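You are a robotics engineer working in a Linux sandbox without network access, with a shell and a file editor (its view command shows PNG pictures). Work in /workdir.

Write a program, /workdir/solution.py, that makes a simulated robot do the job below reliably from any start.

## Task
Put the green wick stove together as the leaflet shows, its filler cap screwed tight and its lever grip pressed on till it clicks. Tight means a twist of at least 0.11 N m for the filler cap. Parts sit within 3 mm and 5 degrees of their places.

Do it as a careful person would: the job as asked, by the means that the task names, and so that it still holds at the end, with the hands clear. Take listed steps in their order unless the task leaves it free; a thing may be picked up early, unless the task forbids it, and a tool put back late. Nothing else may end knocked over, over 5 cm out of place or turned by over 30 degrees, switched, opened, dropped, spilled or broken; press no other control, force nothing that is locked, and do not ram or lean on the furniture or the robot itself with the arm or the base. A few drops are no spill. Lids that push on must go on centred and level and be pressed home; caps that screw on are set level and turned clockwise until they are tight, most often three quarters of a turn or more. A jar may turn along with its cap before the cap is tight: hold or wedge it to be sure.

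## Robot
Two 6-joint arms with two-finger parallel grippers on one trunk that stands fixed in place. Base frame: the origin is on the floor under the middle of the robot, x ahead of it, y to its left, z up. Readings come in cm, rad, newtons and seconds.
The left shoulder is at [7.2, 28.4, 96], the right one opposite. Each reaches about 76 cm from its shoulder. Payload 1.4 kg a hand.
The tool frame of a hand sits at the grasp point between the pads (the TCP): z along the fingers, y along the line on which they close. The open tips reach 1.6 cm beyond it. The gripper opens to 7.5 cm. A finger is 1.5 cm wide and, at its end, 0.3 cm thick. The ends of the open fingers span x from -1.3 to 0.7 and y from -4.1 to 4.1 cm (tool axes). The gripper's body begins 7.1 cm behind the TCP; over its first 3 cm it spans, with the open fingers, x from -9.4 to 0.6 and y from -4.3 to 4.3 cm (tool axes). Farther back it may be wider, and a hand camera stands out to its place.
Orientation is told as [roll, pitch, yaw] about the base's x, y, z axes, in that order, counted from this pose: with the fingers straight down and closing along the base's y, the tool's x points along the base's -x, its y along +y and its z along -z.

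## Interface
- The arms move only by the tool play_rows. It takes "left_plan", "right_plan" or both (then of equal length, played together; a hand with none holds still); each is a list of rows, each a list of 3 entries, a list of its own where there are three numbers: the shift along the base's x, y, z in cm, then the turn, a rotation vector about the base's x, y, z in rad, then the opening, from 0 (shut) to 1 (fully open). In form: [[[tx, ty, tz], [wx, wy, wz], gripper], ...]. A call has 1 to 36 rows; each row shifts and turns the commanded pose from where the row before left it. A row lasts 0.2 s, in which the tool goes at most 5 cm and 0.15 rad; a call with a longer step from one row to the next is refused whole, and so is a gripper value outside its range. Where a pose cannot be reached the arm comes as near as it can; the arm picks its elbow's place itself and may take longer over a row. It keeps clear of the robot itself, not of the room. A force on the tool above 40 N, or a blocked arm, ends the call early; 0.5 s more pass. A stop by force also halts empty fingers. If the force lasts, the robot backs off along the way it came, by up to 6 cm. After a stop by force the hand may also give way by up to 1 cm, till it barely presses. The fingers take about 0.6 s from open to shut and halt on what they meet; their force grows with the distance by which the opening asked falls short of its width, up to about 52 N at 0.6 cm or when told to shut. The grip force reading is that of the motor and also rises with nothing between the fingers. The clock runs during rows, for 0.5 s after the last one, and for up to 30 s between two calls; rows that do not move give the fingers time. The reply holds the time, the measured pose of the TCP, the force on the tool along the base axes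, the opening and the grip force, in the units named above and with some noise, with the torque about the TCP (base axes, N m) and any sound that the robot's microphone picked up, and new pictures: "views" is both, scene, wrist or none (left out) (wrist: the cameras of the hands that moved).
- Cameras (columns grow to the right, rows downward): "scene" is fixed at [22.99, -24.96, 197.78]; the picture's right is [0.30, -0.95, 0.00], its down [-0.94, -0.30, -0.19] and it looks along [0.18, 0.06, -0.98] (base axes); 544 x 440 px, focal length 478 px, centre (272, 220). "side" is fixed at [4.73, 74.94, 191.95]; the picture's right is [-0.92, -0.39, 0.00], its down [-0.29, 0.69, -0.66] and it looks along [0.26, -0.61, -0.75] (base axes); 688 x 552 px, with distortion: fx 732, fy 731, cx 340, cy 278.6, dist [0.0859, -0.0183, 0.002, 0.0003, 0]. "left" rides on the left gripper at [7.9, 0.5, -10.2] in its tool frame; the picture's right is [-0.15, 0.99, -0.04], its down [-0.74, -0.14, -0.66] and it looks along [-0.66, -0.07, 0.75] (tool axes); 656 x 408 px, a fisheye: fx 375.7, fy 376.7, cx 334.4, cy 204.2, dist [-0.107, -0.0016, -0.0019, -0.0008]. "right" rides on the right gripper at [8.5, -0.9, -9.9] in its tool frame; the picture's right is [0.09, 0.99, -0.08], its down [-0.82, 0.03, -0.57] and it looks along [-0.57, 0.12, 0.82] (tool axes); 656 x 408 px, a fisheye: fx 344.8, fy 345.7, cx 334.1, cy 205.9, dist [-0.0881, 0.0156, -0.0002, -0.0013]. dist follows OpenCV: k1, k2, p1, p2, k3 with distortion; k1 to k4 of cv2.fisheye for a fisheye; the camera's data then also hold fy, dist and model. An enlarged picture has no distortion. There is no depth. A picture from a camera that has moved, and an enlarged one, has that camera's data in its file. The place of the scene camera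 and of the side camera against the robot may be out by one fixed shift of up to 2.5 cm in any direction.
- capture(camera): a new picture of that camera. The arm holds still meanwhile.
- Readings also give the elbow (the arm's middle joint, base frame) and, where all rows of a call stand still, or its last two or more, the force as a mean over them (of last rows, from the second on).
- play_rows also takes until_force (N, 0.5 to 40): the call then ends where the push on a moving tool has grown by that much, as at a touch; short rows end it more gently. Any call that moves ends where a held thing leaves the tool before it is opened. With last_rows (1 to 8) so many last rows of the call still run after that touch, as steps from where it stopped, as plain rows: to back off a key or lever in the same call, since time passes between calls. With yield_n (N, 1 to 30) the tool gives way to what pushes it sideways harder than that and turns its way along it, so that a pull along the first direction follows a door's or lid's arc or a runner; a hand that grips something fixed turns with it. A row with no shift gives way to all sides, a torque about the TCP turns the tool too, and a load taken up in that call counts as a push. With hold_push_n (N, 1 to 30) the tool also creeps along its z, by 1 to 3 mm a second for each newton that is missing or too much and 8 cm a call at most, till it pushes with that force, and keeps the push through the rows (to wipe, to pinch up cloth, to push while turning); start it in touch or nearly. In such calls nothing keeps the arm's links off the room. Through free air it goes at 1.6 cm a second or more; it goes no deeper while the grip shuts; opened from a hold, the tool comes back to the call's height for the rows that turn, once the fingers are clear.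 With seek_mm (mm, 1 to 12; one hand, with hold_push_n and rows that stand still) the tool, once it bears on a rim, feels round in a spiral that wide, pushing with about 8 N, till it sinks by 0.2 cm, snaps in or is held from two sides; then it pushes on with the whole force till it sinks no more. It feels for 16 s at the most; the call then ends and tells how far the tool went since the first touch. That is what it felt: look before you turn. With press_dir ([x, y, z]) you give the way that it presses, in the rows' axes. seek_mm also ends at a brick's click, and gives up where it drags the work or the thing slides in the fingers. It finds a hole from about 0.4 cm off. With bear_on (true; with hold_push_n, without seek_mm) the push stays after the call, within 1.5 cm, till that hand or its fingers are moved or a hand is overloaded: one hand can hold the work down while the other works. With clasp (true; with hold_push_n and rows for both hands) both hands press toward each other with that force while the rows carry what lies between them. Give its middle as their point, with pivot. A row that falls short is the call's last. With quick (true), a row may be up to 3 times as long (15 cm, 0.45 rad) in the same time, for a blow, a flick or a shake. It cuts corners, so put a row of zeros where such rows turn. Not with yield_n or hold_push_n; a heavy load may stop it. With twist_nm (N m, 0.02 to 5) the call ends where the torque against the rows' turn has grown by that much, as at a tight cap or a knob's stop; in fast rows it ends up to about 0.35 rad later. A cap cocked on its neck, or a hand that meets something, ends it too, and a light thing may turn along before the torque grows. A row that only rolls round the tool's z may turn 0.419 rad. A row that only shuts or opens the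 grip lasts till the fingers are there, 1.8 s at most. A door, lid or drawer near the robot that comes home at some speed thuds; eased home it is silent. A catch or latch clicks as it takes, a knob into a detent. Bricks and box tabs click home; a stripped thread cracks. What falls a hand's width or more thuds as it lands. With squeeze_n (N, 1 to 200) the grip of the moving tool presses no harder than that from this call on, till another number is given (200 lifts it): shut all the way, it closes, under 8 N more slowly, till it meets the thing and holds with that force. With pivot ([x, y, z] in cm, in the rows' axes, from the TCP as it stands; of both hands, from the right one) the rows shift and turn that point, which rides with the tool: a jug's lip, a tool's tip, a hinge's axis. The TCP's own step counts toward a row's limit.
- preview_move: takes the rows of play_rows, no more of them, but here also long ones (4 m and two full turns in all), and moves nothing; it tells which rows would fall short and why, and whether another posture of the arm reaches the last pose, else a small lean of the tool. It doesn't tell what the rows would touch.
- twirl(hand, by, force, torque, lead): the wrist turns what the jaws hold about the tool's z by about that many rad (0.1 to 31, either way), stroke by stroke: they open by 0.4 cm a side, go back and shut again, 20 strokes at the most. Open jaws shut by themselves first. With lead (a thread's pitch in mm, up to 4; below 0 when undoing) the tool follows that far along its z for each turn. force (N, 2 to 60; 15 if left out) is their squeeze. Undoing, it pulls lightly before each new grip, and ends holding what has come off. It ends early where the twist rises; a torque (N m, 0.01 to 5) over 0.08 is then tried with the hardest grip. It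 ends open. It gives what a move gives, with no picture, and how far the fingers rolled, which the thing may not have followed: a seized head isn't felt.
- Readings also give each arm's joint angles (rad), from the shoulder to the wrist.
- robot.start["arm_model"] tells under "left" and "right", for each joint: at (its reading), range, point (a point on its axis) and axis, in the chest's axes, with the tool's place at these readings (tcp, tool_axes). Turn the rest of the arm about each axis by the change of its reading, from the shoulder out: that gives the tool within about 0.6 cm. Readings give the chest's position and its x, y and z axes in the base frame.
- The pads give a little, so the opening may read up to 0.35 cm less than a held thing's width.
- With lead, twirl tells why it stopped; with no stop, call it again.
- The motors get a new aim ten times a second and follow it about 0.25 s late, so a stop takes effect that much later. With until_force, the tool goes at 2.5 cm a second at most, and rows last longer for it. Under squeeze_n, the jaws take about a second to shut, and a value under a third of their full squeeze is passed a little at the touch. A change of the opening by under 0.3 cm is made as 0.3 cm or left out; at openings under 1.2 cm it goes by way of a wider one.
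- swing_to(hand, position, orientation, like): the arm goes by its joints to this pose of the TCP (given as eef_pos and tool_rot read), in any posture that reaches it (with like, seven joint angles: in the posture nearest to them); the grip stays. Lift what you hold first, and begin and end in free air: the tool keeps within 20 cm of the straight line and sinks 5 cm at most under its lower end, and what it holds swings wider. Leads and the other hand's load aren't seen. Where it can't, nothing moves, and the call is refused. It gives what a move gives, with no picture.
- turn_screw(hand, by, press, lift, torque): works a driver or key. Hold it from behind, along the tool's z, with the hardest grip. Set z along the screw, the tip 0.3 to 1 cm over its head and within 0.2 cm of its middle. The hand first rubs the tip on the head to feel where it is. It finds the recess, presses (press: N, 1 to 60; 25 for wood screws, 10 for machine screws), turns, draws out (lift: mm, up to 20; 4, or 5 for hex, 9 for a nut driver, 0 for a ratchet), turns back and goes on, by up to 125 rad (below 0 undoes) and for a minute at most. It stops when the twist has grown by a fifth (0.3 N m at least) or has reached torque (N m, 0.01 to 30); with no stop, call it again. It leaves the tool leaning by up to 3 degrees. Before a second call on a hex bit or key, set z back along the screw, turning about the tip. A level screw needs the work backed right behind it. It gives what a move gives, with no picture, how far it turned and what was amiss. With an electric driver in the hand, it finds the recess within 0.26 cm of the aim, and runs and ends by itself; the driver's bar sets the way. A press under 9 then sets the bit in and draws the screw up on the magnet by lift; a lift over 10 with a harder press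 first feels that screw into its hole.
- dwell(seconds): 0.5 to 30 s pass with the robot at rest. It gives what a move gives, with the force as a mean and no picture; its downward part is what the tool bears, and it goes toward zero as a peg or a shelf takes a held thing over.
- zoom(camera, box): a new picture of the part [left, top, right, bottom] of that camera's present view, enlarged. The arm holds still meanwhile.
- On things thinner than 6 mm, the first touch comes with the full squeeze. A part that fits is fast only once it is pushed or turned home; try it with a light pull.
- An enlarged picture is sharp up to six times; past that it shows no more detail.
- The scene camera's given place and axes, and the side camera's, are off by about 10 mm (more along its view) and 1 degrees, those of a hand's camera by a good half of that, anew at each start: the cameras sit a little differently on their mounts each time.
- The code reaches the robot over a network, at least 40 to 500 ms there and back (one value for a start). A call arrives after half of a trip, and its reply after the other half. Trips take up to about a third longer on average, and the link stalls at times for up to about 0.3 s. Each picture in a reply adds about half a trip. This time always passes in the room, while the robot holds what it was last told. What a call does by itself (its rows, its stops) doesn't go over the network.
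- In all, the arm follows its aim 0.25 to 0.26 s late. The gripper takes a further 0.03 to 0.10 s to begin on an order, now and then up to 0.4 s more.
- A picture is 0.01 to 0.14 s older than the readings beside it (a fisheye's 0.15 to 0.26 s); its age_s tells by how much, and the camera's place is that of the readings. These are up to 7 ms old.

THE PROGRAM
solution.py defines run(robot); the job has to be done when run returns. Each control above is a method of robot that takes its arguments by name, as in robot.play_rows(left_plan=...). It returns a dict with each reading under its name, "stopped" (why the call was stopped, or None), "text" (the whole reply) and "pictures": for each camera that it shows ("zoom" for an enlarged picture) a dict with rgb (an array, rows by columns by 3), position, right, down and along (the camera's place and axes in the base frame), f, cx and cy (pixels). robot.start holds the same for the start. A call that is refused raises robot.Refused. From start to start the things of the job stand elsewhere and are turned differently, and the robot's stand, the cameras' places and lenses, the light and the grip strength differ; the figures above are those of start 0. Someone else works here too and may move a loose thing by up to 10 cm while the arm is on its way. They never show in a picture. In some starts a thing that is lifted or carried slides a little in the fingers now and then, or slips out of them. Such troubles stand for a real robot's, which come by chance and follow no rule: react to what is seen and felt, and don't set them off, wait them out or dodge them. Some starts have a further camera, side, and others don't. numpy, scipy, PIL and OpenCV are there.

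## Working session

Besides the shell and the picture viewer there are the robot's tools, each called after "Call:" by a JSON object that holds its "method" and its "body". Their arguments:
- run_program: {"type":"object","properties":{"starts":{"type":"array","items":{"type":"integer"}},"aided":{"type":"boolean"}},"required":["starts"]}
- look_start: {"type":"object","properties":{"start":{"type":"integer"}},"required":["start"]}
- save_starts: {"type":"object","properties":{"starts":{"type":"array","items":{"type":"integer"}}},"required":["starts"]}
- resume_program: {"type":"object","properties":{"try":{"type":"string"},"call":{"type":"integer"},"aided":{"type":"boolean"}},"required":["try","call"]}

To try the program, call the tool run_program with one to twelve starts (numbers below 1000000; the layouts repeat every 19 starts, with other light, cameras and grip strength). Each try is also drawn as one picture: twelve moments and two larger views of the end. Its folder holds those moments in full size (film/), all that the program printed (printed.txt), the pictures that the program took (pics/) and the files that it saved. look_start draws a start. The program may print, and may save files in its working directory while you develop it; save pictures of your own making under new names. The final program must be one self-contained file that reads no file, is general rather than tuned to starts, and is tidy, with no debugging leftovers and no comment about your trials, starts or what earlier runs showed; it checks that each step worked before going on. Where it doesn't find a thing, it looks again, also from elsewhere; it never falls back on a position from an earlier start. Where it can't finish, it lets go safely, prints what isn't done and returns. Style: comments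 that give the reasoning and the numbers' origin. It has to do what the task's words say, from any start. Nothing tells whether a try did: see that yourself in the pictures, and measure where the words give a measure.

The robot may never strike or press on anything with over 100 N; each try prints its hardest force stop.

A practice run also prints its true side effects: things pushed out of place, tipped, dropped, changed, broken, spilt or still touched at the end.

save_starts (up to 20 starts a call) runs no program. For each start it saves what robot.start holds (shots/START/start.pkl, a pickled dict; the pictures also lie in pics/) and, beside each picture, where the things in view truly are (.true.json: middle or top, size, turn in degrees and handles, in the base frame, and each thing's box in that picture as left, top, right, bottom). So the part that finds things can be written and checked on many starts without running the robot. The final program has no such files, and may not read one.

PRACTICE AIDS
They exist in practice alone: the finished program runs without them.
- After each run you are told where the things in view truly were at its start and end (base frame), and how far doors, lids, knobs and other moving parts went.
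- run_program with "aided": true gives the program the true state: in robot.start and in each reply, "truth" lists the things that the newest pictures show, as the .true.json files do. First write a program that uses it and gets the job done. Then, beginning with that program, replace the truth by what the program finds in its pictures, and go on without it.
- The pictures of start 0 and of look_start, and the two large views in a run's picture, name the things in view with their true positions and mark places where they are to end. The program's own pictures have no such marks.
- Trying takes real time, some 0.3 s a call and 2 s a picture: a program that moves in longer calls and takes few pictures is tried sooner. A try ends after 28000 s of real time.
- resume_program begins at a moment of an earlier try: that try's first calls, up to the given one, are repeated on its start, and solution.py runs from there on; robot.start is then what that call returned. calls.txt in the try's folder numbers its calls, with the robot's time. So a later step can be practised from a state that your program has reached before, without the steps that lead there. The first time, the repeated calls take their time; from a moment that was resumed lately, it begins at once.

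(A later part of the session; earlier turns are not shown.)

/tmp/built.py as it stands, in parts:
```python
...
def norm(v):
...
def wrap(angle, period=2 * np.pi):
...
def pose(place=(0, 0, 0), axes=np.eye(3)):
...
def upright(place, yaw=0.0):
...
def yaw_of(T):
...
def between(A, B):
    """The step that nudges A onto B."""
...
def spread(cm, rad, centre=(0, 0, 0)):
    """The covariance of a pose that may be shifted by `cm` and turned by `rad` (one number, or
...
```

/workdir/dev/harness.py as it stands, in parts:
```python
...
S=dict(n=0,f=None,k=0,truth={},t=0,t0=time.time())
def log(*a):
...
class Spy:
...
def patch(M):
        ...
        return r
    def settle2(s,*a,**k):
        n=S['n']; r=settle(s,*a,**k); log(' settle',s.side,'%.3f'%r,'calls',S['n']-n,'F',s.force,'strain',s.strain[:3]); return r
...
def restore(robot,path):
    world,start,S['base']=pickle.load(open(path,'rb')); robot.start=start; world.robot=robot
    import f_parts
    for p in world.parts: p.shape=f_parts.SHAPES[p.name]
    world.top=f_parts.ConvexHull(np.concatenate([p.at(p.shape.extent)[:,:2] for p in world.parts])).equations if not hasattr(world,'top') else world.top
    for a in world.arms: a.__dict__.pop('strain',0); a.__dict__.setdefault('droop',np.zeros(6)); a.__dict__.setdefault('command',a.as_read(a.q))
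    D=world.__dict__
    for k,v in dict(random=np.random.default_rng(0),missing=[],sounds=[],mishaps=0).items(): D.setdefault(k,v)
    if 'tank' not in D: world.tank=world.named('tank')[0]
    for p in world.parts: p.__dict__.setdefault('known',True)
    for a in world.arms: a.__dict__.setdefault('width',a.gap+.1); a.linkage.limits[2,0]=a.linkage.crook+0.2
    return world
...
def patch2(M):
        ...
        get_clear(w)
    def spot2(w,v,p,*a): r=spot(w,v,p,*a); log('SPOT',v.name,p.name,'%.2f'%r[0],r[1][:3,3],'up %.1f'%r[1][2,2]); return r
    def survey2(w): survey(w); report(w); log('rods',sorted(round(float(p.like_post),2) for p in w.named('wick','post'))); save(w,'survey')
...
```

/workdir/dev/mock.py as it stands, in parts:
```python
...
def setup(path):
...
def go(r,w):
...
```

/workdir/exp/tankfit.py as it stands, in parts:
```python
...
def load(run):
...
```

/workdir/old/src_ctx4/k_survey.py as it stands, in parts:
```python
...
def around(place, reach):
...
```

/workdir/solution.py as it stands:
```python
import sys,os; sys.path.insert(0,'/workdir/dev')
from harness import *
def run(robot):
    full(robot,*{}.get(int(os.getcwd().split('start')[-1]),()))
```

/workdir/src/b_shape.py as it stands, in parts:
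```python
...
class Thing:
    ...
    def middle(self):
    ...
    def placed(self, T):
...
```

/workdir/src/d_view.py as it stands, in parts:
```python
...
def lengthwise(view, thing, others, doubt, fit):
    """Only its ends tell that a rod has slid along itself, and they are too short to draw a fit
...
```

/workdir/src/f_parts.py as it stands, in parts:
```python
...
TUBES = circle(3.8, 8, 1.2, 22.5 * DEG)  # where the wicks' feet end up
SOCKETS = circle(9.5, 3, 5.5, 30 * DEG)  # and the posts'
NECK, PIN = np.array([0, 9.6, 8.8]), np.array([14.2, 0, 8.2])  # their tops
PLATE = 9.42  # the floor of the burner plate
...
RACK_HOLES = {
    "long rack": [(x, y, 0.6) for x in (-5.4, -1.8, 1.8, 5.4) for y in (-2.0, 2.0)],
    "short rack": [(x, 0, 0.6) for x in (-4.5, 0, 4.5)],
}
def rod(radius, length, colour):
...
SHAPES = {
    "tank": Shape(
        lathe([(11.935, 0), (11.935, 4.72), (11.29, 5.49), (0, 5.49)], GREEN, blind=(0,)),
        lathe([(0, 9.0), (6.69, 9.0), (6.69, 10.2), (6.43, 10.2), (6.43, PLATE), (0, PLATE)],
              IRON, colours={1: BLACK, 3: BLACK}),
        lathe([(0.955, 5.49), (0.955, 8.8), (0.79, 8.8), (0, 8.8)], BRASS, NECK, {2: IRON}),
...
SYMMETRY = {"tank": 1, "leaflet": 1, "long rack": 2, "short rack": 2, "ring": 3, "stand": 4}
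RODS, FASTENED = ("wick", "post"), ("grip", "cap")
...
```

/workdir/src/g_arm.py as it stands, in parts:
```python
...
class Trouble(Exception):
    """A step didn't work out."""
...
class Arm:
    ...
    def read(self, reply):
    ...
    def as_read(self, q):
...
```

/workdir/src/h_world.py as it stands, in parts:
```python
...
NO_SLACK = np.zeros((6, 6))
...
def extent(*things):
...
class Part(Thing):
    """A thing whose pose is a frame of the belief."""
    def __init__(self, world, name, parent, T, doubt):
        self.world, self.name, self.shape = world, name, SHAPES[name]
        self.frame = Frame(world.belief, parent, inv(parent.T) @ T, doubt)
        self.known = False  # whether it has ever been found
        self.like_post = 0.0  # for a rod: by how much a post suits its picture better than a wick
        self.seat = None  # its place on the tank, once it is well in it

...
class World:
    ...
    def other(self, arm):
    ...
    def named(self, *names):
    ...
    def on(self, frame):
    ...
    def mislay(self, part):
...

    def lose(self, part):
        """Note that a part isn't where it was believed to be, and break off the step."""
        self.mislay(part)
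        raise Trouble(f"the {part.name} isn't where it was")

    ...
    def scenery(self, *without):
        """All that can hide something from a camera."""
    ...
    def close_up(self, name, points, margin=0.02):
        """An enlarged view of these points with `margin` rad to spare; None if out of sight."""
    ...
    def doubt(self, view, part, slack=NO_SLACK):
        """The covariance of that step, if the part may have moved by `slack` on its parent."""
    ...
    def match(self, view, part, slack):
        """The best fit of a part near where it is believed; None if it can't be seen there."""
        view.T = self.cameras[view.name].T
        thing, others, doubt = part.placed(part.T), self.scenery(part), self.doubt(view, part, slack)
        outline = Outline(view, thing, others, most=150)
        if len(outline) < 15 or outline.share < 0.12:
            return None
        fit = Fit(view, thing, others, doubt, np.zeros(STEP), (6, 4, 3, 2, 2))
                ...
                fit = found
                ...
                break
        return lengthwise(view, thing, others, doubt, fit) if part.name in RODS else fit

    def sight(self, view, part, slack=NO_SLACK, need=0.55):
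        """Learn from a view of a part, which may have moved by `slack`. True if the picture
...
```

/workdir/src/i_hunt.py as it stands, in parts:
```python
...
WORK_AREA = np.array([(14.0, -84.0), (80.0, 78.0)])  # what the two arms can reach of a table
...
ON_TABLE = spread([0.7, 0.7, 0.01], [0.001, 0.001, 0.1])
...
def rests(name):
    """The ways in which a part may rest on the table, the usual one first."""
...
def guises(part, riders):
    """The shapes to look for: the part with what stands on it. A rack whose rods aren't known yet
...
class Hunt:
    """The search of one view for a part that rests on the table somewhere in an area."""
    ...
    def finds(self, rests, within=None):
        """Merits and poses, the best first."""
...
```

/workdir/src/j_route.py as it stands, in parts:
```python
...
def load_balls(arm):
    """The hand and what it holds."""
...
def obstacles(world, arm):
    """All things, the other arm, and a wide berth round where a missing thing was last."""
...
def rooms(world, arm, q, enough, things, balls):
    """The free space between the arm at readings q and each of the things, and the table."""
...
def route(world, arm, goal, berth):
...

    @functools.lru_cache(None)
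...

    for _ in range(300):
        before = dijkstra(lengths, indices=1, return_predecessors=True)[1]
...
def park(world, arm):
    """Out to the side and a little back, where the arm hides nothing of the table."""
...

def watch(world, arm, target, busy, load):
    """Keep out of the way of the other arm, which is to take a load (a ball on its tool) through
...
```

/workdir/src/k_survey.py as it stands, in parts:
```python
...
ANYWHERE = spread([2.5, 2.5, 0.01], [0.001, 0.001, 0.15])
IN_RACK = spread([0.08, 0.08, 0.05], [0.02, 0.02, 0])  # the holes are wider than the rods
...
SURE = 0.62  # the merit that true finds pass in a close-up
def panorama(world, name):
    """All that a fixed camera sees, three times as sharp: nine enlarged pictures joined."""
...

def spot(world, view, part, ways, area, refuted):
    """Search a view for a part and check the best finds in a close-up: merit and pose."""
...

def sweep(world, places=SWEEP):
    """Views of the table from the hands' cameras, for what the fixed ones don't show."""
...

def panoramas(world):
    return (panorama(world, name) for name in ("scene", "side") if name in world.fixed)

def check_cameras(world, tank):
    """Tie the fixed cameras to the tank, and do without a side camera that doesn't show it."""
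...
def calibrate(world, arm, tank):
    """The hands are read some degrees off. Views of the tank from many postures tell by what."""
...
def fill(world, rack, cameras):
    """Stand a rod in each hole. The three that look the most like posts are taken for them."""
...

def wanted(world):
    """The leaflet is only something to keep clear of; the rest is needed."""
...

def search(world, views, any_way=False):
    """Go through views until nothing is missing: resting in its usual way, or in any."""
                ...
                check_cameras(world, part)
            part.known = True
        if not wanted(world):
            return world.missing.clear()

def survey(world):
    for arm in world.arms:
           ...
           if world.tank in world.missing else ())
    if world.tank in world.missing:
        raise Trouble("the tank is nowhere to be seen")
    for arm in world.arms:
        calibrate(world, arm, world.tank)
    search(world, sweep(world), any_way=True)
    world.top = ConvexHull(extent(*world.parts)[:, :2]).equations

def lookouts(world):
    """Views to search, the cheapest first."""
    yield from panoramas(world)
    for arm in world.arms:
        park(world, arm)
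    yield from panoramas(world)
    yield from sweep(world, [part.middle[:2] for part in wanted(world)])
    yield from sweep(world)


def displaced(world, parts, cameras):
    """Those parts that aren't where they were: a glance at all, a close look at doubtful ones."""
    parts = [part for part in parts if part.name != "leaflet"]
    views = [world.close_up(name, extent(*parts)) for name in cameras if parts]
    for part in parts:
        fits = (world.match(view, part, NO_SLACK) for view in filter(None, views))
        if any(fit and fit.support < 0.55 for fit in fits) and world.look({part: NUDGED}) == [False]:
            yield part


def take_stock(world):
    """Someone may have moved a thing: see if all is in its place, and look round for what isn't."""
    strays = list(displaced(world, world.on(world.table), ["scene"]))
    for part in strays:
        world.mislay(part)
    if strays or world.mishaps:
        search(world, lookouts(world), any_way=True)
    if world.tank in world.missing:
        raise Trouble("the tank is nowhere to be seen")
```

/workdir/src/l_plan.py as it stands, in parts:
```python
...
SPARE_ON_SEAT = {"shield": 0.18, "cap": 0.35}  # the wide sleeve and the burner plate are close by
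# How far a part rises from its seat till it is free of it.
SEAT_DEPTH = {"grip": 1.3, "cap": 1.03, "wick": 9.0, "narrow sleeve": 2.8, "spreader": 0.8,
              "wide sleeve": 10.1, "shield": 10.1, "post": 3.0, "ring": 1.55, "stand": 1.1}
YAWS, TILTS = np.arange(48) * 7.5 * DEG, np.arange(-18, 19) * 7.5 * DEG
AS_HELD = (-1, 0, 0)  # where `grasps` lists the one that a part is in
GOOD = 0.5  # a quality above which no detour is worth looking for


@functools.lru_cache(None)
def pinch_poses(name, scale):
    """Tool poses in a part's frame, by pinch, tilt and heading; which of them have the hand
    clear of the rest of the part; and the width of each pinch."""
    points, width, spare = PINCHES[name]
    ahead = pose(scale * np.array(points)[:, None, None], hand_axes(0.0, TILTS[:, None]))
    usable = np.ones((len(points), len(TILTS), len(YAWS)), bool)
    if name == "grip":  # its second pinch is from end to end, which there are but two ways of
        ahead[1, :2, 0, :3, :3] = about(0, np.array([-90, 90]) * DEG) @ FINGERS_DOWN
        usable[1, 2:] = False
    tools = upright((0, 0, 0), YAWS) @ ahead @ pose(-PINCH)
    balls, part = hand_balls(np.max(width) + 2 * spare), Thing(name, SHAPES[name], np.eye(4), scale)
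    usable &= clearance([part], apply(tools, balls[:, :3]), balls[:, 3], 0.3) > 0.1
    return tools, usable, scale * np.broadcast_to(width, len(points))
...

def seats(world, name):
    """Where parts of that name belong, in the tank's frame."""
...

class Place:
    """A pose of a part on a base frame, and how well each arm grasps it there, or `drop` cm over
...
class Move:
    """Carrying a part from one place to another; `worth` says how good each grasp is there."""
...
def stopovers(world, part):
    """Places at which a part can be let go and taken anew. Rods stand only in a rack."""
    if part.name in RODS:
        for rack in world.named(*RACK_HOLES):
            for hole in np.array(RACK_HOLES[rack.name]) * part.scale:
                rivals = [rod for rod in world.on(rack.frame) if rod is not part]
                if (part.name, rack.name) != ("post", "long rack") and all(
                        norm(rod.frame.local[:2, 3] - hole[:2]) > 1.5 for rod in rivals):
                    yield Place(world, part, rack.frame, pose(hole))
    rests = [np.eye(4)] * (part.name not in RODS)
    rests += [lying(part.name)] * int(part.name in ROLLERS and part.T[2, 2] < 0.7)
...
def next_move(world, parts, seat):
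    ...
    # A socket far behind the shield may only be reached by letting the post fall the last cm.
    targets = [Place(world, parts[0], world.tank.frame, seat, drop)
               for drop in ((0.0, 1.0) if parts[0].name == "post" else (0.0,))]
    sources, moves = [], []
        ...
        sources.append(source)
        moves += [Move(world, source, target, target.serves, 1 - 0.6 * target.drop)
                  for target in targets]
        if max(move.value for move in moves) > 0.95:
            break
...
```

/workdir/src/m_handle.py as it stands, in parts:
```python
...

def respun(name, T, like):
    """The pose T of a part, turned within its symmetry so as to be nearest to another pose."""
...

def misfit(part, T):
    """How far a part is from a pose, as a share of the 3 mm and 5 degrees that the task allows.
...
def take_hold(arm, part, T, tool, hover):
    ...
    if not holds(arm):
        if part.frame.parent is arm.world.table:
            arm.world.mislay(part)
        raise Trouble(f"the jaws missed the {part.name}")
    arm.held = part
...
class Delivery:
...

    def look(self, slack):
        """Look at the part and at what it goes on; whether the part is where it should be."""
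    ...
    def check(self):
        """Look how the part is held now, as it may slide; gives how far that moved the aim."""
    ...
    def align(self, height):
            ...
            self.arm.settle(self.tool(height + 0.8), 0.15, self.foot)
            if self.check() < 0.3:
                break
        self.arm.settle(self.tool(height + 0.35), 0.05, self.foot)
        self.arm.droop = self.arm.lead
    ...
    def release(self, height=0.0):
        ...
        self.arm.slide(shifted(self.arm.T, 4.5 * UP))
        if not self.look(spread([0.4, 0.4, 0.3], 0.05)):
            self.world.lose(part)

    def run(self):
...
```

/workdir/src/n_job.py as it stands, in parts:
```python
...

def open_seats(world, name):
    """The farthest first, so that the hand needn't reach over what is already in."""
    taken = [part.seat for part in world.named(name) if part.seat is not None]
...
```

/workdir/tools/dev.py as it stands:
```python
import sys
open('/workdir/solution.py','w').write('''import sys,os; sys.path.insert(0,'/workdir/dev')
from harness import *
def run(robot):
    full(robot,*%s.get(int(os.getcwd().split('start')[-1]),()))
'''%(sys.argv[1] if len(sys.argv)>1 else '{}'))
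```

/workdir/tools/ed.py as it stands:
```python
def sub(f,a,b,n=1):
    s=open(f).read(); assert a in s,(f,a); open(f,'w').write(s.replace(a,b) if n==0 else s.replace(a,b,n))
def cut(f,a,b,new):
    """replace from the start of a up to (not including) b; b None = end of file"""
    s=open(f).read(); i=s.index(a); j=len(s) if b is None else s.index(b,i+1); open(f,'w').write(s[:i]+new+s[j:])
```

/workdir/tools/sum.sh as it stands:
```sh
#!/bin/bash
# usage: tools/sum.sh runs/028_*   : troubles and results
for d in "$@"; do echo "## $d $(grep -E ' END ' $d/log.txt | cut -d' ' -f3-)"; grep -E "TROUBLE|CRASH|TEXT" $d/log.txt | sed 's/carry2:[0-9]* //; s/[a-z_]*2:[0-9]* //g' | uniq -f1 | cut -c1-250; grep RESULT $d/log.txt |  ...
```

```bash
cd /workdir && grep -h " hold " runs/02[6-9]_*/log.txt runs/03*/log.txt | sed 's/ sleeve//' | awk '{a[$3]=a[$3]" "$4} END {for(k in a) print k,a[k]}' | cut -c1-330; cat src/c_belief.py; grep -h "LOOSE" runs/028_*/log.txt runs/031_*/log.txt | sed 's/ sleeve//; s/ rack//' | awk '{a[$4]++} END {for(k in a) printf "%s %d, ", k,a[k]}'
```

```text
wick  0.77 0.77 0.77 0.77 0.76 0.76 0.77 0.71 0.76 0.78 0.78 0.78 0.78 0.78 0.78 0.78 0.78 0.78 0.78 0.78 0.78 0.78 0.78 0.78 0.78 0.78 0.78 0.71 0.78 0.8 0.78 0.78 0.78 0.78 0.78 0.78 0.78
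stand  0.85 0.84 0.99
narrow  5.52 5.57 5.67 5.57
cap  2.99 3.07 3.07 3.04 3.02 3.09 3.07 3.12 3.12 3.1 3.08 3.1 3.08 3.06 3.12 3.16 3.16 3.19 3.13 3.16 3.1 3.16 3.16 3.16 3.11 3.13 3.07 3.11 3.13 3.11 3.11 3.11 3.14 3.14 3.08 3.08 3.1 3.12 3.1
spreader  1.25 1.23 1.24 1.27 1.22
ring  4.38 4.54 4.56
shield  0.29 0.29 0.28 0.3
wide  0.46 0.4 0.34 0.31 0.47
post  1.04 1.04 1.04 1.04 1.03 1.04 1.08 1.05 1.08 1.04 1.04 1.06
grip  1.94 2.0 1.94 1.97 1.97 2.01 1.96 2.05 1.97 1.99
from b_shape import *

# ---------------------------------------------------------------------------
# What is known, and how well: one Kalman filter over all poses and calibrations
# ---------------------------------------------------------------------------


class Belief:
    """A Gaussian over unknowns that come in slots of six numbers."""

    SLOTS = 42  # 24 things, 2 fixed cameras, 4 for each arm, the table, the scale and spares

    def __init__(self):
        self.x = np.zeros(6 * self.SLOTS)
        self.P = np.zeros((len(self.x), len(self.x)))
        self.used = 0

    def take(self, doubt):
        slot = slice(self.used, self.used + 6)
        self.used += 6
        self.P[slot, slot] = doubt
        return slot

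    def fade(self, slot, keep, doubt):
        """Keep that share of what is known of a slot, and fill up with fresh doubt."""
        self.x[slot] *= keep
        self.P[slot] *= keep
        self.P[:, slot] *= keep
        self.P[slot, slot] += (1 - keep ** 2) * doubt


def spread(cm, rad, centre=(0, 0, 0)):
    """The covariance of a pose that may be shifted by `cm` and turned by `rad` (one number, or
    one for each axis) about a centre that is given from its origin."""
    lever = np.eye(6)
    lever[:3, 3:] = np.cross(centre, np.eye(3)).T
    root = lever * np.r_[np.broadcast_to(cm, 3), np.broadcast_to(rad, 3)]
    return root @ root.T


def turning(axes, centre):
    """Twists (motion of the world's origin, rotation) of turns about axes through a centre."""
    return np.concatenate([np.cross(centre, axes), axes], -1).T


class Frame:
    """A pose on a parent frame: a first guess, nudged by one slot of the belief."""

    def __init__(self, belief, parent, guess, doubt):
        self.belief, self.parent, self.guess = belief, parent, guess
        self.slot = belief.take(doubt)

    @property
    def local(self):
        return nudge(self.guess, self.belief.x[self.slot])

    @property
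    def T(self):
        return self.local if self.parent is None else self.parent.T @ self.local

    def twists(self):
        """How the pose moves with each number of the belief."""
        if self.parent is None:
            J, outer = np.zeros((6, len(self.belief.x))), np.eye(4)
        else:
            J, outer = self.parent.twists(), self.parent.T
        J[:3, self.slot][:, :3] = outer[:3, :3]
        J[:, self.slot][:, 3:] = turning(outer[:3, :3].T, (outer @ self.local)[:3, 3])
        return J

    def put(self, parent, T, doubt):
        """Start afresh from the pose T in the room, as a child of another frame."""
        self.parent, self.guess = parent, inv(parent.T) @ T
        self.belief.fade(self.slot, 0, doubt)

    def loosen(self, doubt):
        self.guess = self.local
        self.belief.x[self.slot] = 0
        self.belief.P[self.slot, self.slot] += doubt
wick 23, narrow 4, cap 9, tank 13, ring 2, short 30, shield 6, long 55, wide 9, post 67, grip 2, 
```

```bash
cd /workdir && cp -r src old/src_ctx5 && python - <<'EOF'
import sys; sys.path.insert(0,'tools')
from ed import *
f='src/h_world.py'
sub(f,'''        return lengthwise(view, thing, others, doubt, fit) if part.name in RODS else fit
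''','''        slides = part.name in RODS and part.frame.parent in self.arms
        return lengthwise(view, thing, others, doubt, fit) if slides else fit
''')
cut(f,'    def look(self',None,'''    def locate(self, views, part, slack):
        """Whether most of the views bear a part out; None if none shows its place. One view alone
        may be fooled. So if they disagree or show a move, each gets its turn to lead, once the
        part is kept to its place, and the outcome counts that suits them all best."""
        belief, outcomes = self.belief, []
        x, P, guess = belief.x, belief.P, part.frame.guess
        for lead, leeway in [*((lead, slack) for lead in range(len(views))), (0, NO_SLACK)]:
            belief.x, belief.P, part.frame.guess, votes = x.copy(), P.copy(), guess, []
            for view in views[lead:] + views[:lead]:
                verdict = self.sight(view, part, leeway / 9 ** sum(votes))
                votes += [] if verdict is None else [verdict]
            verdict = 2 * sum(votes) >= len(votes) if votes else None
            if not outcomes and all(votes) and part.frame.guess is guess:
                return verdict
            merit = sum(self.support(view, part) - 0.65 for view in views)
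            outcomes.append((merit, verdict, belief.x, belief.P, part.frame.guess))
        _, verdict, belief.x, belief.P, part.frame.guess = max(outcomes, key=lambda each: each[0])
        return verdict

    def support(self, view, part):
        """The share of a part's edges that a view shows just where they are believed to be."""
        view.T = self.cameras[view.name].T
        fit = Fit(view, part.placed(part.T), self.scenery(part), self.doubt(view, part),
                  np.zeros(STEP), (3, 2))
        return fit.support if fit.count >= 15 else 0.65

    def look(self, slacks, points=None, cameras=None):
        """Locate parts, each of which may have moved by its slack, with the nearest camera first."""
        points = extent(*slacks) if points is None else points
        names = sorted(cameras or self.cameras,
                       key=lambda name: norm(self.cameras[name].T[:3, 3] - points.mean(0)))
        views = list(filter(None, (self.close_up(name, points) for name in names)))
        return [self.locate(views, part, slack) for part, slack in slacks.items()]
''')
sub(f,'''        self.known = False  # whether it has ever been found
''','''        self.known = False  # whether it has ever been found
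        self.refuted = []  # poses at which it seemed to be since it went missing, but wasn't
''')
sub(f,'''    def lose(self''','''    def admit(self, part):
        part.known, part.refuted = True, []
        self.missing.remove(part)
        self.parts.append(part)

    def lose(self''')

# seats and respun move to the parts
f='src/l_plan.py'
s=open(f).read()
cut(f,'# How far a part rises from its seat','YAWS, TILTS','')
cut(f,'def seats(','class Place','')
sub(f,'''    if part.name in RODS:
        for rack in world.named(*RACK_HOLES):
            for hole in np.array(RACK_HOLES[rack.name]) * part.scale:
                rivals = [rod for rod in world.on(rack.frame) if rod is not part]
                if (part.name, rack.name) != ("post", "long rack") and all(
                        norm(rod.frame.local[:2, 3] - hole[:2]) > 1.5 for rod in rivals):
                    yield Place(world, part, rack.frame, pose(hole))
''','''    for base, local in vacancies(world, part):
        if base is not world.tank and (part.name, base.name) != ("post", "long rack"):
            yield Place(world, part, base.frame, local)
''')
sub(f,'''    targets = [Place(world, parts[0], world.tank.frame, seat, drop)
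''','''    targets = [Place(world, parts[0], world.tank.frame, seat, drop, 1 - 0.6 * drop)
''')
sub(f,'''        moves += [Move(world, source, target, target.serves, 1 - 0.6 * target.drop)
                  for target in targets]
''','''        moves += [Move(world, source, target, target.serves) for target in targets]
''')
f='src/m_handle.py'
cut(f,'def respun(','def misfit(','')
sub(f,'''        if not self.look(spread([0.4, 0.4, 0.3], 0.05)):
            self.world.lose(part)
''','''        if not self.look(play(part)):
            self.world.lose(part)
''')
sub(f,'''        if part.frame.parent is arm.world.table:
            arm.world.mislay(part)
''','''        arm.world.mislay(part)
''')
sub(f,'''            if self.check() < 0.3:
                break
''','''            moved = self.check()
            if moved < 0.3:
                break
        if moved > 0.6:  # something gives way before the hand: don't chase it
            raise Trouble(f"the place for the {self.part.name} doesn't keep still")
''')
f='src/n_job.py'
sub(f,'seats(world, name)\n            if','seats(name, world.scale)\n            if')
f='src/f_parts.py'
open(f,'a').write('''# How far a part rises from its seat till it is free of it.
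SEAT_DEPTH = {"grip": 1.3, "cap": 1.03, "wick": 9.0, "narrow sleeve": 2.8, "spreader": 0.8,
              "wide sleeve": 10.1, "shield": 10.1, "post": 3.0, "ring": 1.55, "stand": 1.1}


def seats(name, scale):
    """Where parts of that name belong, in the tank's frame."""
    ring = SOCKETS[0, 2] + 14.5 - SEAT_DEPTH["ring"]
    heights = {"spreader": PLATE + 8.0 - SEAT_DEPTH["spreader"], "ring": ring, "stand": ring + 1.8}
    places = {"grip": [PIN - SEAT_DEPTH["grip"] * UP], "cap": [NECK - SEAT_DEPTH["cap"] * UP],
              "wick": TUBES, "post": SOCKETS}
    return pose(np.array(places.get(name, [heights.get(name, PLATE) * UP])) * scale)


def respun(name, T, like):
    """The pose T of a part, turned within its symmetry so as to be nearest to another pose."""
    spin = yaw_of(inv(T) @ like)
    if name in SYMMETRY:
        spin -= wrap(spin, 2 * np.pi / SYMMETRY[name])
    return T @ upright((0, 0, 0), spin)
''')
f='src/k_survey.py'
cut(f,'def spot(','def sweep(','''def spot(world, view, part, ways):
    """Search a view for a part and check the best finds in a close-up: merit and pose."""
    area = WORK_AREA + [35 * (part.name == "leaflet"), 0]
    checked = [(0.0, T) for T in (np.eye(4), *part.refuted)]
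    for merit, T in Hunt(world, view, part, area).finds(ways):
        thing, enough = part.placed(T), len(checked) > len(part.refuted) + 3
        if merit < max([0.45] + [best - 0.25 for best, _ in checked]) or enough:
            break
        if all(norm(thing.middle - part.placed(old).middle) > 2 for _, old in checked):
            close = world.close_up(view.name, extent(thing), 0.03) or view
            checked.append(Hunt(world, close, part, area).finds(ways, around(thing.middle, 1.6))[0])
    return max(checked, key=lambda found: found[0])


def find(world, view, part, ways):
    """Where on the table a view shows a part with all that stands on it; else None."""
    last, riders = part.T, world.on(part.frame)
    shapes = guises(part, riders)
    world.parts = [other for other in world.parts if other not in riders]
    for part.shape in shapes:
        merit, T = spot(world, view, part, ways)
        if merit >= SURE:
            break
    part.shape = SHAPES[part.name]
    world.parts += riders
    part.frame.put(world.table, last, NO_SLACK)
    return T if merit >= SURE else None


def play(part):
    """How far off a part may come to rest when it is let go. A wick's tube leaves it little."""
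    guided = part.name == "wick" and part.frame.parent is not part.world.table
    return IN_RACK if guided else spread([0.4, 0.4, 0.3], 0.05)


def examine(world, part, base, T):
    """Whether a missing part is at T, as all cameras see it, those of the hands from near by."""
    last = part.T
    part.frame.put(base, T, ON_TABLE if base is world.table else IN_RACK)
    top = np.r_[part.middle[:2], extent(part)[:, 2].max() + 0.5]
    for arm in world.arms:
        with contextlib.suppress(Trouble):
            watch(world, arm, top, [world.other(arm).T])
    if world.look({part: play(part)})[0]:
        return True
    part.refuted.append(T)
    part.frame.put(world.table, last, NO_SLACK)
    return False


''')
cut(f,'def search(','def survey(','''def search(world, views, thorough=False):
    """Go through views until nothing is missing. A thorough search also thinks of parts that have
    fallen over, and has the hands' cameras bear out what it finds."""
    for view in filter(None, views) if wanted(world) else ():
        for part in wanted(world) if thorough else list(world.missing):
            T = find(world, view, part, rests(part.name)[:None if thorough else 1])
            if T is None or (thorough and not examine(world, part, world.table, T)):
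                continue
            if not thorough:
                part.frame.put(world.table, T, ANYWHERE)
            if not thorough and part.name != "leaflet":
                world.look({part: NO_SLACK}, cameras=[view.name])
            new = not part.known
            world.admit(part)
            if new and part.name in RACK_HOLES:
                fill(world, part, sorted({view.name, *world.fixed}))
            if new and part is world.tank:
                check_cameras(world, part)
        if not wanted(world):
            return


''')
sub(f,'search(world, sweep(world), any_way=True)','search(world, sweep(world), thorough=True)')
cut(f,'def lookouts(','def displaced(','''def lookouts(world):
    """Views to search, the cheapest first."""
    for name in 2 * world.fixed:
        for arm in world.arms:
            park(world, arm)
        yield panorama(world, name)
    yield from sweep(world, [part.middle[:2] for part in wanted(world)])
    yield from sweep(world)


def vacancies(world, part):
    """The seats and the holes in racks that are free for a part: their bases, and poses on these."""
    places = [(world.tank, seat) for seat in seats(part.name, part.scale) if part.name in SEAT_DEPTH]
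    for rack in world.named(*RACK_HOLES) if part.name in RODS else ():
        places += [(rack, hole) for hole in pose(np.array(RACK_HOLES[rack.name]) * part.scale)]
    rivals = [other for other in world.named(part.name, *RODS) if other is not part]
    return [(base, local) for base, local in places
            if all(norm((base.T @ local - other.T)[:3, 3]) > 1.5 for other in rivals)]


''')
cut(f,'    if strays or world.mishaps:','    if world.tank in world.missing:\n        raise Trouble("the tank is nowhere to be seen")\n' if False else None,'''    if strays or world.mishaps:
        for part in wanted(world):  # what was last over a hole or a seat may have dropped into it
            if any(examine(world, part, base.frame, respun(part.name, base.T @ local, part.T))
                   for base, local in vacancies(world, part)
                   if norm((base.T @ local - part.T)[:2, 3]) < 1.4):
                world.admit(part)
        search(world, lookouts(world), thorough=True)
    if world.tank in world.missing:
        raise Trouble("the tank is nowhere to be seen")
''')
f='src/j_route.py'
sub(f,'def watch(world, arm, target, busy, load):','def watch(world, arm, target, busy, load=(0, 0, 0, 0)):')
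f='dev/harness.py'
sub(f,"p.__dict__.setdefault('known',True)","p.__dict__.setdefault('known',True); p.__dict__.setdefault('refuted',[])")
sub(f,"            return r\n        return f","            if 'out of reach' in r['text']: log('  AT',*[(r[a+'_eef_pos'],r[a+'_tool_rot'],r[a+'_joint angles'] if a+'_joint angles' in r else '') for a in('left','right')],[v[:14] for v in kw.values()] if 0 else '')\n            return r\n        return f")
sub(f,"    def spot2(","    ex=k_survey.examine\n    def ex2(w,p,b,T): r=ex(w,p,b,T); log('EXAMINE',p.name,r,T[:3,3]); return r\n    k_survey.examine=ex2\n    def spot2(")
sub(f,"    def settle2(","    locate=W.locate\n    def locate2(s,views,part,slack):\n        k=S['k']; T=part.T; r=locate(s,views,part,slack)\n        if S['k']-k>len(views): e=M.between(T,part.T); log('  VOTE',part.name,r,e[:3],e[3:]/M.DEG,[round(float(s.support(v,part)),2) for v in views])\n        return r\n    W.locate=locate2\n    def settle2(")
EOF
sed -n '/^def survey/,/^def lookouts/p' src/k_survey.py
```

```text
def survey(world):
    for arm in world.arms:
        park(world, arm)
    names = ["tank", "ring", "stand", "shield", "wide sleeve", "leaflet", "narrow sleeve",
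             "long rack", "short rack", "spreader", "grip", "cap"]  # the plainest to see first
    world.missing = [Part(world, name, world.table, np.eye(4), ANYWHERE) for name in names]
    world.tank = world.missing[0]
    search(world, panoramas(world))
    search(world, itertools.takewhile(lambda _: world.tank in world.missing, sweep(world))
           if world.tank in world.missing else ())
    if world.tank in world.missing:
        raise Trouble("the tank is nowhere to be seen")
    for arm in world.arms:
        calibrate(world, arm, world.tank)
    search(world, sweep(world), thorough=True)
    world.top = ConvexHull(extent(*world.parts)[:, :2]).equations


def lookouts(world):
```

```bash
cd /workdir && python - <<'EOF'
import sys; sys.path.insert(0,'tools')
from ed import *
f='src/k_survey.py'
s=open(f).read()
ex=s[s.index('def play('):s.index('def sweep(')]
cut(f,'def play(','def sweep(','')
cut(f,'def panoramas(','def check_cameras(','')
cut(f,'def wanted(',None,'''def search(world, views, needed):
    """Go through views for the missing parts, resting in their usual way, till these are seen."""
    for view in filter(None, views):
        for part in list(world.missing):
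            T = find(world, view, part, rests(part.name)[:1])
            if T is None:
                continue
            part.frame.put(world.table, T, ANYWHERE)
            if part.name != "leaflet":
                world.look({part: NO_SLACK}, cameras=[view.name])
            admit(world, part, sorted({view.name, *world.fixed}))
            if part is world.tank:
                check_cameras(world, part)
        if all(part.known for part in needed):
            return


def admit(world, part, cameras):
    world.missing.remove(part)
    world.parts.append(part)
    if part.name in RACK_HOLES and not part.known:
        fill(world, part, cameras)
    part.known, part.refuted = True, []


def vacancies(world, part):
    """The seats and the holes in racks that are free for a part: their bases, and poses on these."""
    places = [(world.tank, seat) for seat in seats(part.name, part.scale) if part.name in SEAT_DEPTH]
    for rack in world.named(*RACK_HOLES) if part.name in RODS else ():
        places += [(rack, hole) for hole in pose(np.array(RACK_HOLES[rack.name]) * part.scale)]
    rivals = [other for other in world.named(part.name, *RODS) if other is not part]
    return [(base, local) for base, local in places
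            if all(norm((base.T @ local - other.T)[:3, 3]) > 1.5 for other in rivals)]


def lookouts(world, place):
    """Views to search for what was last at that place, the cheapest first."""
    for name in 2 * world.fixed:
        for arm in world.arms:
            park(world, arm)
        yield panorama(world, name)
    yield from sweep(world, [place[:2]])
    yield from sweep(world)


def leads(world, part):
    """Where a missing part may be, as frames and poses. It may have fallen over, and if it was
    last over a hole or a seat, it may have dropped into that."""
    for base, local in vacancies(world, part):
        if norm((base.T @ local - part.T)[:2, 3]) < 1.4:
            yield base.frame, respun(part.name, base.T @ local, part.T)
    for view in filter(None, lookouts(world, part.middle)):
        T = find(world, view, part, rests(part.name))
        if T is not None:
            yield world.table, T


'''+ex+'''def retrieve(world):
    for part in list(world.missing):
        if any(examine(world, part, *lead) for lead in leads(world, part)):
            admit(world, part, list(world.cameras))
        part.refuted = []
    if world.tank in world.missing:
        raise Trouble("the tank is nowhere to be seen")


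def survey(world):
    for arm in world.arms:
        park(world, arm)
    names = ["tank", "ring", "stand", "shield", "wide sleeve", "leaflet", "narrow sleeve",
             "long rack", "short rack", "spreader", "grip", "cap"]  # the plainest to see first
    world.missing = [Part(world, name, world.table, np.eye(4), ANYWHERE) for name in names]
    needed = [part for part in world.missing if part.name != "leaflet"]  # that is just in the way
    world.tank = needed[0]
    search(world, (panorama(world, name) for name in ("scene", "side") if name in world.fixed), needed)
    if not world.tank.known:
        search(world, sweep(world), [world.tank])
    if not world.tank.known:
        raise Trouble("the tank is nowhere to be seen")
    for arm in world.arms:
        calibrate(world, arm, world.tank)
    world.missing = [part for part in needed if not part.known]
    retrieve(world)
    world.top = ConvexHull(extent(*world.parts)[:, :2]).equations


'''+s[s.index('def displaced('):s.index('def take_stock(')]+'''def take_stock(world):
    """Someone may have moved a thing: see if all is in its place, and look round for what isn't."""
    strays = list(displaced(world, world.on(world.table), ["scene"]))
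    for part in strays:
        world.mislay(part)
    if strays or world.mishaps:
        retrieve(world)
''')
sub(f,"    part.known, part.refuted = True, []\n","    part.known = True\n")
cut('src/h_world.py','    def admit(','    def lose(','')
sub('src/n_job.py','''* 2:
        park(world, arm)
''','''* 2:
        if not arm.held:  # a part stays over the table
            park(world, arm)
''')
EOF
cd dev; python mock.py ../runs/031_start63; grep -E "CHECKPOINT" ../runs/031_start62/log.txt | sed -n '5,7p'; grep -E "CHECKPOINT" ../runs/031_start63/log.txt | tail -22 | head -4
```

```text
63 58s 2407rows spr:l>/0.66 shi:r/0.55 pos:r/0.56 rin:l>/0.55 !ring: the left arm has no free way! rin:l>/0.53 sta:r/0.51
469 CHECKPOINT 469 sim 725.2 real 809
519 CHECKPOINT 519 sim 785.4 real 883
570 CHECKPOINT t570 sim 849.9 real 961
849 CHECKPOINT 849 sim 983.8 real 1226
900 CHECKPOINT 900 sim 1033.7 real 1309
956 CHECKPOINT 956 sim 1084.4 real 1374
1004 CHECKPOINT 1004 sim 1129.4 real 1424
```

```bash
cd /workdir
python tools/dev.py '{63:("031_start63/ck_1120.pkl",),62:("031_start62/ck_519.pkl",)}'; ls runs/031_start63/ck_11*
```

```text
runs/031_start63/ck_1120.pkl
runs/031_start63/ck_1155.pkl
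```

Call:
{"method": "resume_program", "body": {"try": "031_start63", "call": 1120}}

```text
start 63: the program ran to its end; ended at 1615 s after 387 calls; force stops 0; side effects: none; picture: runs/032_start63/film.png
truly, at the start (base frame, cm): stove tank middle [60.9, -7.7, 78.1], turned -80.0 degrees; stove wick middle [40.6, 21.7, 79.1], turned 171.0 degrees; stove wick middle [40.9, 18.2, 79.1], turned -69.0 degrees; stove wick middle [41.3, 14.7, 79.1], turned 148.0 degrees; stove wick middle [41.7, 11.2, 79.1], turned -87.0 degrees; stove wick middle [44.5, 22.1, 79.1], turned 86.0 degrees; stove wick middle [44.9, 18.6, 79.1], turned 156.0 degrees; stove wick middle [45.2, 15.1, 79.1], turned -41.0 degrees; stove wick middle [45.6, 11.6, 79.1], turned -97.0 degrees; narrow burner sleeve middle [67.0, 40.0, 77.1], turned -72.0 degrees; wide burner sleeve middle [68.0, -37.2, 77.6], turned -106.0 degrees; heat shield middle [49.9, -36.2, 78.0], turned -38.0 degrees; flame spreader middle [41.5, 37.6, 74.6], turned 109.0 degrees; stove post middle [47.2, -45.7, 80.9], turned 150.0 degrees; stove post middle [46.2, -50.1, 80.9], turned -135.0 degrees; stove post middle [45.3, -54.4, 80.9], turned -76.0 degrees
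truly, at the end (base frame, cm): stove tank middle [60.9, -7.7, 78.1], turned -79.0 degrees; stove wick middle [64.9, -10.0, 79.7], turned 99.0 degrees; stove wick middle [64.3, -7.3, 79.7], turned -91.0 degrees; stove wick middle [63.2, -12.4, 79.7], turned 150.0 degrees; stove wick middle [62.0, -5.6, 79.7], turned -63.0 degrees; stove wick middle [60.5, -12.9, 79.7], turned 118.0 degrees; stove wick middle [59.2, -6.2, 79.7], turned 174.0 degrees; stove wick middle [58.1, -11.2, 79.7], turned -9.0 degrees; stove wick middle [57.5, -8.5, 79.7], turned -96.0 degrees; narrow burner sleeve middle [61.1, -9.3, 86.4], turned -116.0 degrees; wide burner sleeve middle [61.2, -9.2, 86.9], turned -138.0 degrees; heat shield middle [61.2, -9.4, 87.4], turned 50.0 degrees; flame spreader middle [61.2, -9.3, 91.0], turned 147.0 degrees; stove post middle [70.4, -7.5, 85.7], turned -114.0 degrees; stove post middle [55.2, -2.1, 85.7], turned -133.0 degrees; stove post middle [58.1, -18.1, 85.7], turned -13.0 degrees
post: stopped in row 3 (right hand): the held thing left the tool; the commanded pose is now the measured one
The stove is put together.
```

```bash
cd /workdir; tools/sum.sh runs/032*; grep -E "=====|TROUBLE|EXAM|SPOT|VOTE|hold" runs/032_start63/log.txt | sed 's/@.*gaps/gaps/' | cut -c1-140 | head -50
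```

```text
## runs/032_start63 sim 1615.3 real 1718 cpu 55
27 TEXT play_rows stopped in row 3 (right hand): the held thing left the tool; the commanded pose is now the measured one stopped in row 3 (right hand): the held thing left the tool; the commanded pose is now the measured one
27 TROUBLE stopped in row 3 (right hand): the held thing left the tool; the commanded pose is now the measured one @ carry:22 pick:112 draw_out:54 lift:157 slide:153 follow:148 play_rows:136 gaps [2.96, 0.0]
po0.19 po0.05 po0.07 ri0.14 st0.29 
1 ===== post right q 0.49 pinch 1 tilt 68 [ 46.21 -46.67  73.85] [70.13 -8.75 78.7 ] SEAT cpu 2
15   hold post 1.04
21   VOTE short rack True [-0.13  0.   -0.01] [-0.1   0.06  0.88] [1.0, 1.0, 0.98, 0.91]
27 TROUBLE stopped in row 3 (right hand): the held thing left the tool; the commanded pose is now the measured one gaps [2.96, 0.0]
41 EXAMINE post True [ 46.03 -46.56  73.85]
41 ===== post right q 0.48 pinch 1 tilt 68 [ 46.05 -46.63  73.83] [70.13 -8.76 78.7 ] SEAT cpu 5
54   hold post 1.04
60   VOTE short rack True [-0.06  0.   -0.01] [-0.01 -0.11  0.57] [0.99, 0.99, 0.94, 0.87]
105 ===== post right q 1.14 pinch 0 tilt 38 [ 44.09 -55.14  73.84] [ 57.62 -19.08  78.7 ] SEAT cpu 11
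119   hold post 1.06
125   VOTE short rack True [-0.04 -0.02  0.  ] [-0.02  0.06 -0.24] [0.99, 0.95, 0.98, 0.89]
135   VOTE post True [ 0.01 -0.   -0.25] [ 0.02 -0.06 -0.09] [1.0, 0.65, 0.89, 1.0]
169 ===== post right q 1.13 pinch 0 tilt 38 [ 44.91 -50.9   73.82] [54.94 -3.1  78.69] SEAT cpu 19
184   hold post 1.04
200   VOTE post True [-0.    0.   -0.21] [-0.   -0.   -0.25] [0.98, 0.98, 1.0, 1.0]
215   VOTE post True [ 0.    0.01 -0.02] [ 0.02 -0.01  0.  ] [0.95, 0.83, 1.0, 1.0]
234 ===== ring left q 0.56 pinch 1 tilt 45 [59.46 18.46 73.27] [ 42.5  -28.5   73.27] stop cpu 32
250   hold ring 4.5
281 ===== ring right q 1.09 pinch 0 tilt 38 [ 42.52 -28.52  73.16] [ 60.9  -10.31  91.47] SEAT cpu 42
295   hold ring 4.56
329 ===== stand right q 0.45 pinch 0 tilt 45 [ 60.1  -57.5   73.28] [ 60.9  -10.3   93.24] SEAT cpu 49
344   hold stand 0.86
```

```bash
cd /workdir/dev && cat > /tmp/tm.py <<'EOF'
import sys; sys.path.insert(0,'/workdir/dev')
from mock import *
import j_route
r0=j_route.route
def route(w,arm,goal,berth):
    try: return r0(w,arm,goal,berth)
    except Trouble:
        if berth<1.5:
            th=obstacles(w,arm); t=rooms(w,arm,np.array([arm.q,goal]),5,th,load_balls(arm))
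            print([f.name for f in traceback.extract_stack()][-8:],arm.side,arm.held and arm.held.name,arm.T[:3,3],arm.as_read(goal)[:3,3],'other',w.other(arm).T[:3,3],arm.q,goal)
            print([(getattr(x,'name','ball'),t[:,i]) for i,x in enumerate(th) if t[:,i].min()<5])
        raise
j_route.route=route
print(go(*setup('/workdir/runs/031_start63/ck_survey.pkl')))
EOF
python /tmp/tm.py
```

```text
['carry2', 'carry', 'run', 'approach', 'travel', 'route', 'route', 'route'] left ring [64.49 25.23 78.59] [ 45.98 -19.56  78.55] other [ 38.64 -44.9   90.11] [0.03 1.05 1.18 0.3  0.49 0.55] [-0.97  1.26  0.74  0.46 -0.41 -0.46]
[('tank', array([2.78, 3.36])), ('long rack', array([1.85, 5.  ])), ('short rack', array([5.  , 3.74])), ('grip', array([3.68, 5.  ]))]
40s 2407rows spr:l>/0.66 shi:r/0.55 pos:r/0.56 rin:l>/0.55 !ring: the left arm has no free way! rin:l>/0.53 sta:r/0.51
```

```bash
cd /workdir/dev && cat > /tmp/tm.py <<'EOF'
import sys; sys.path.insert(0,'/workdir/dev')
from mock import *
import j_route,copy
r0=j_route.route; CASES=[]; d0=j_route.dijkstra; N=[0]
def dj(*a,**k): N[0]+=1; return d0(*a,**k)
j_route.dijkstra=dj
def route(w,arm,goal,berth):
    N[0]=0; j_route.route=r0
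    try: return r0(w,arm,goal,berth)
    finally:
        j_route.route=route
        if N[0]>60: rb=w.robot; w.robot=None; CASES.append(copy.deepcopy((w,arm,goal,berth))); w.robot=rb; print(N[0],end=' ')
j_route.route=route
for d in sys.argv[2:]: go(*setup(d+'/ck_survey.pkl'))
pickle.dump(CASES,open('/tmp/cases%s.pkl'%sys.argv[1],'wb'))
EOF
python /tmp/tm.py a ../runs/031_start6* ../runs/028_* ../runs/029_start4[69] & python /tmp/tm.py b ../runs/029_start5* ../runs/029_start67; wait
```

```text
150 172 140 188 145 98 66 78 97 117 120 179 137 196 203 134 205 169 71 164 87 107 103 600 595 114 120 67 135 70 158 173 133 80 193 117 167 61 229 128 90 95 105 85 105 214 142 126 90 62 95 78 72 92 140 212 188 130 124 78 146 246 98 75 86 67 64 68 133 75 86 91 75 125 152 198 161 137 77 78 61 94 166 85 63 120 64 137 129 203 85 111 132 143 64 199 254 106 67 71 180 146 146 81 104 123 65 93 545 151 69 78 172 243 87 184 256 204 134 99 79 130 85 134 173 269 116 168 157 161 105 108 88 85 75 78 136 128 93 99 193 244 98 116 144 88 101 198 75 63 416 92 80 68 150 82 166 153 239 98 76 83 209 124 69 67 108 64 103 276 121 212 76 172 66 78 244 73 77 163 200 258 99 102 70 123 71 93 95 70 113 123 105 234 142 109 200 66 290 81 78 74 81 237 100 108 214 116 106 92 94 68 89 63 66 240 
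```

```bash
cd /workdir/dev && cat > /tmp/tr.py <<'EOF'
import sys; sys.path.insert(0,'/workdir/dev')
from mock import *
import j_route,inspect as I
C=pickle.load(open('/tmp/casesa.pkl','rb')); d0=j_route.dijkstra; N=[0]
def dj(*a,**k): N[0]+=1; return d0(*a,**k)
j_route.dijkstra=dj; src=I.getsource(j_route.route)
for pen in sys.argv[1:]:
    exec(src.replace('range(300):','range(1000):').replace('] += 1 ','] += %s '%pen),j_route.__dict__); out=[]; t=time.time()
    for w,arm,goal,berth in C:
        N[0]=0; w.random=np.random.default_rng(1); q=j_route.route(w,arm,goal,berth); P=arm.as_read(np.r_[[arm.q],q])[:,:3,3]
        out.append((N[0],norm(np.diff(P,axis=0)).sum(),P[:,2].max()-w.level))
    out=np.array(out); print(pen,out.mean(0),out.max(0),time.time()-t)
EOF
python /tmp/tr.py 1 2 & python /tmp/tr.py 4 8; wait
```

```text
1 [127.88  44.47  25.24] [353.    82.92  35.09] 92.1728835105896
2 [125.16  45.06  25.65] [285.    82.92  42.86] 105.37218999862671
4 [124.29  45.56  25.82] [253.    88.76  42.86] 142.8695583343506
8 [124.82  47.77  27.3 ] [271.    91.6   45.59] 217.57891535758972
```

```bash
cd /workdir && sed -i 's/for _ in range(300):/for _ in range(900):/' src/j_route.py && cd dev && python mock.py ../runs/031_start63 && cd .. && python tools/dev.py
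```

```text
63 40s 2344rows spr:l>/0.66 shi:r/0.55 pos:r/0.56 rin:l>/0.55 sta:r/0.51
```

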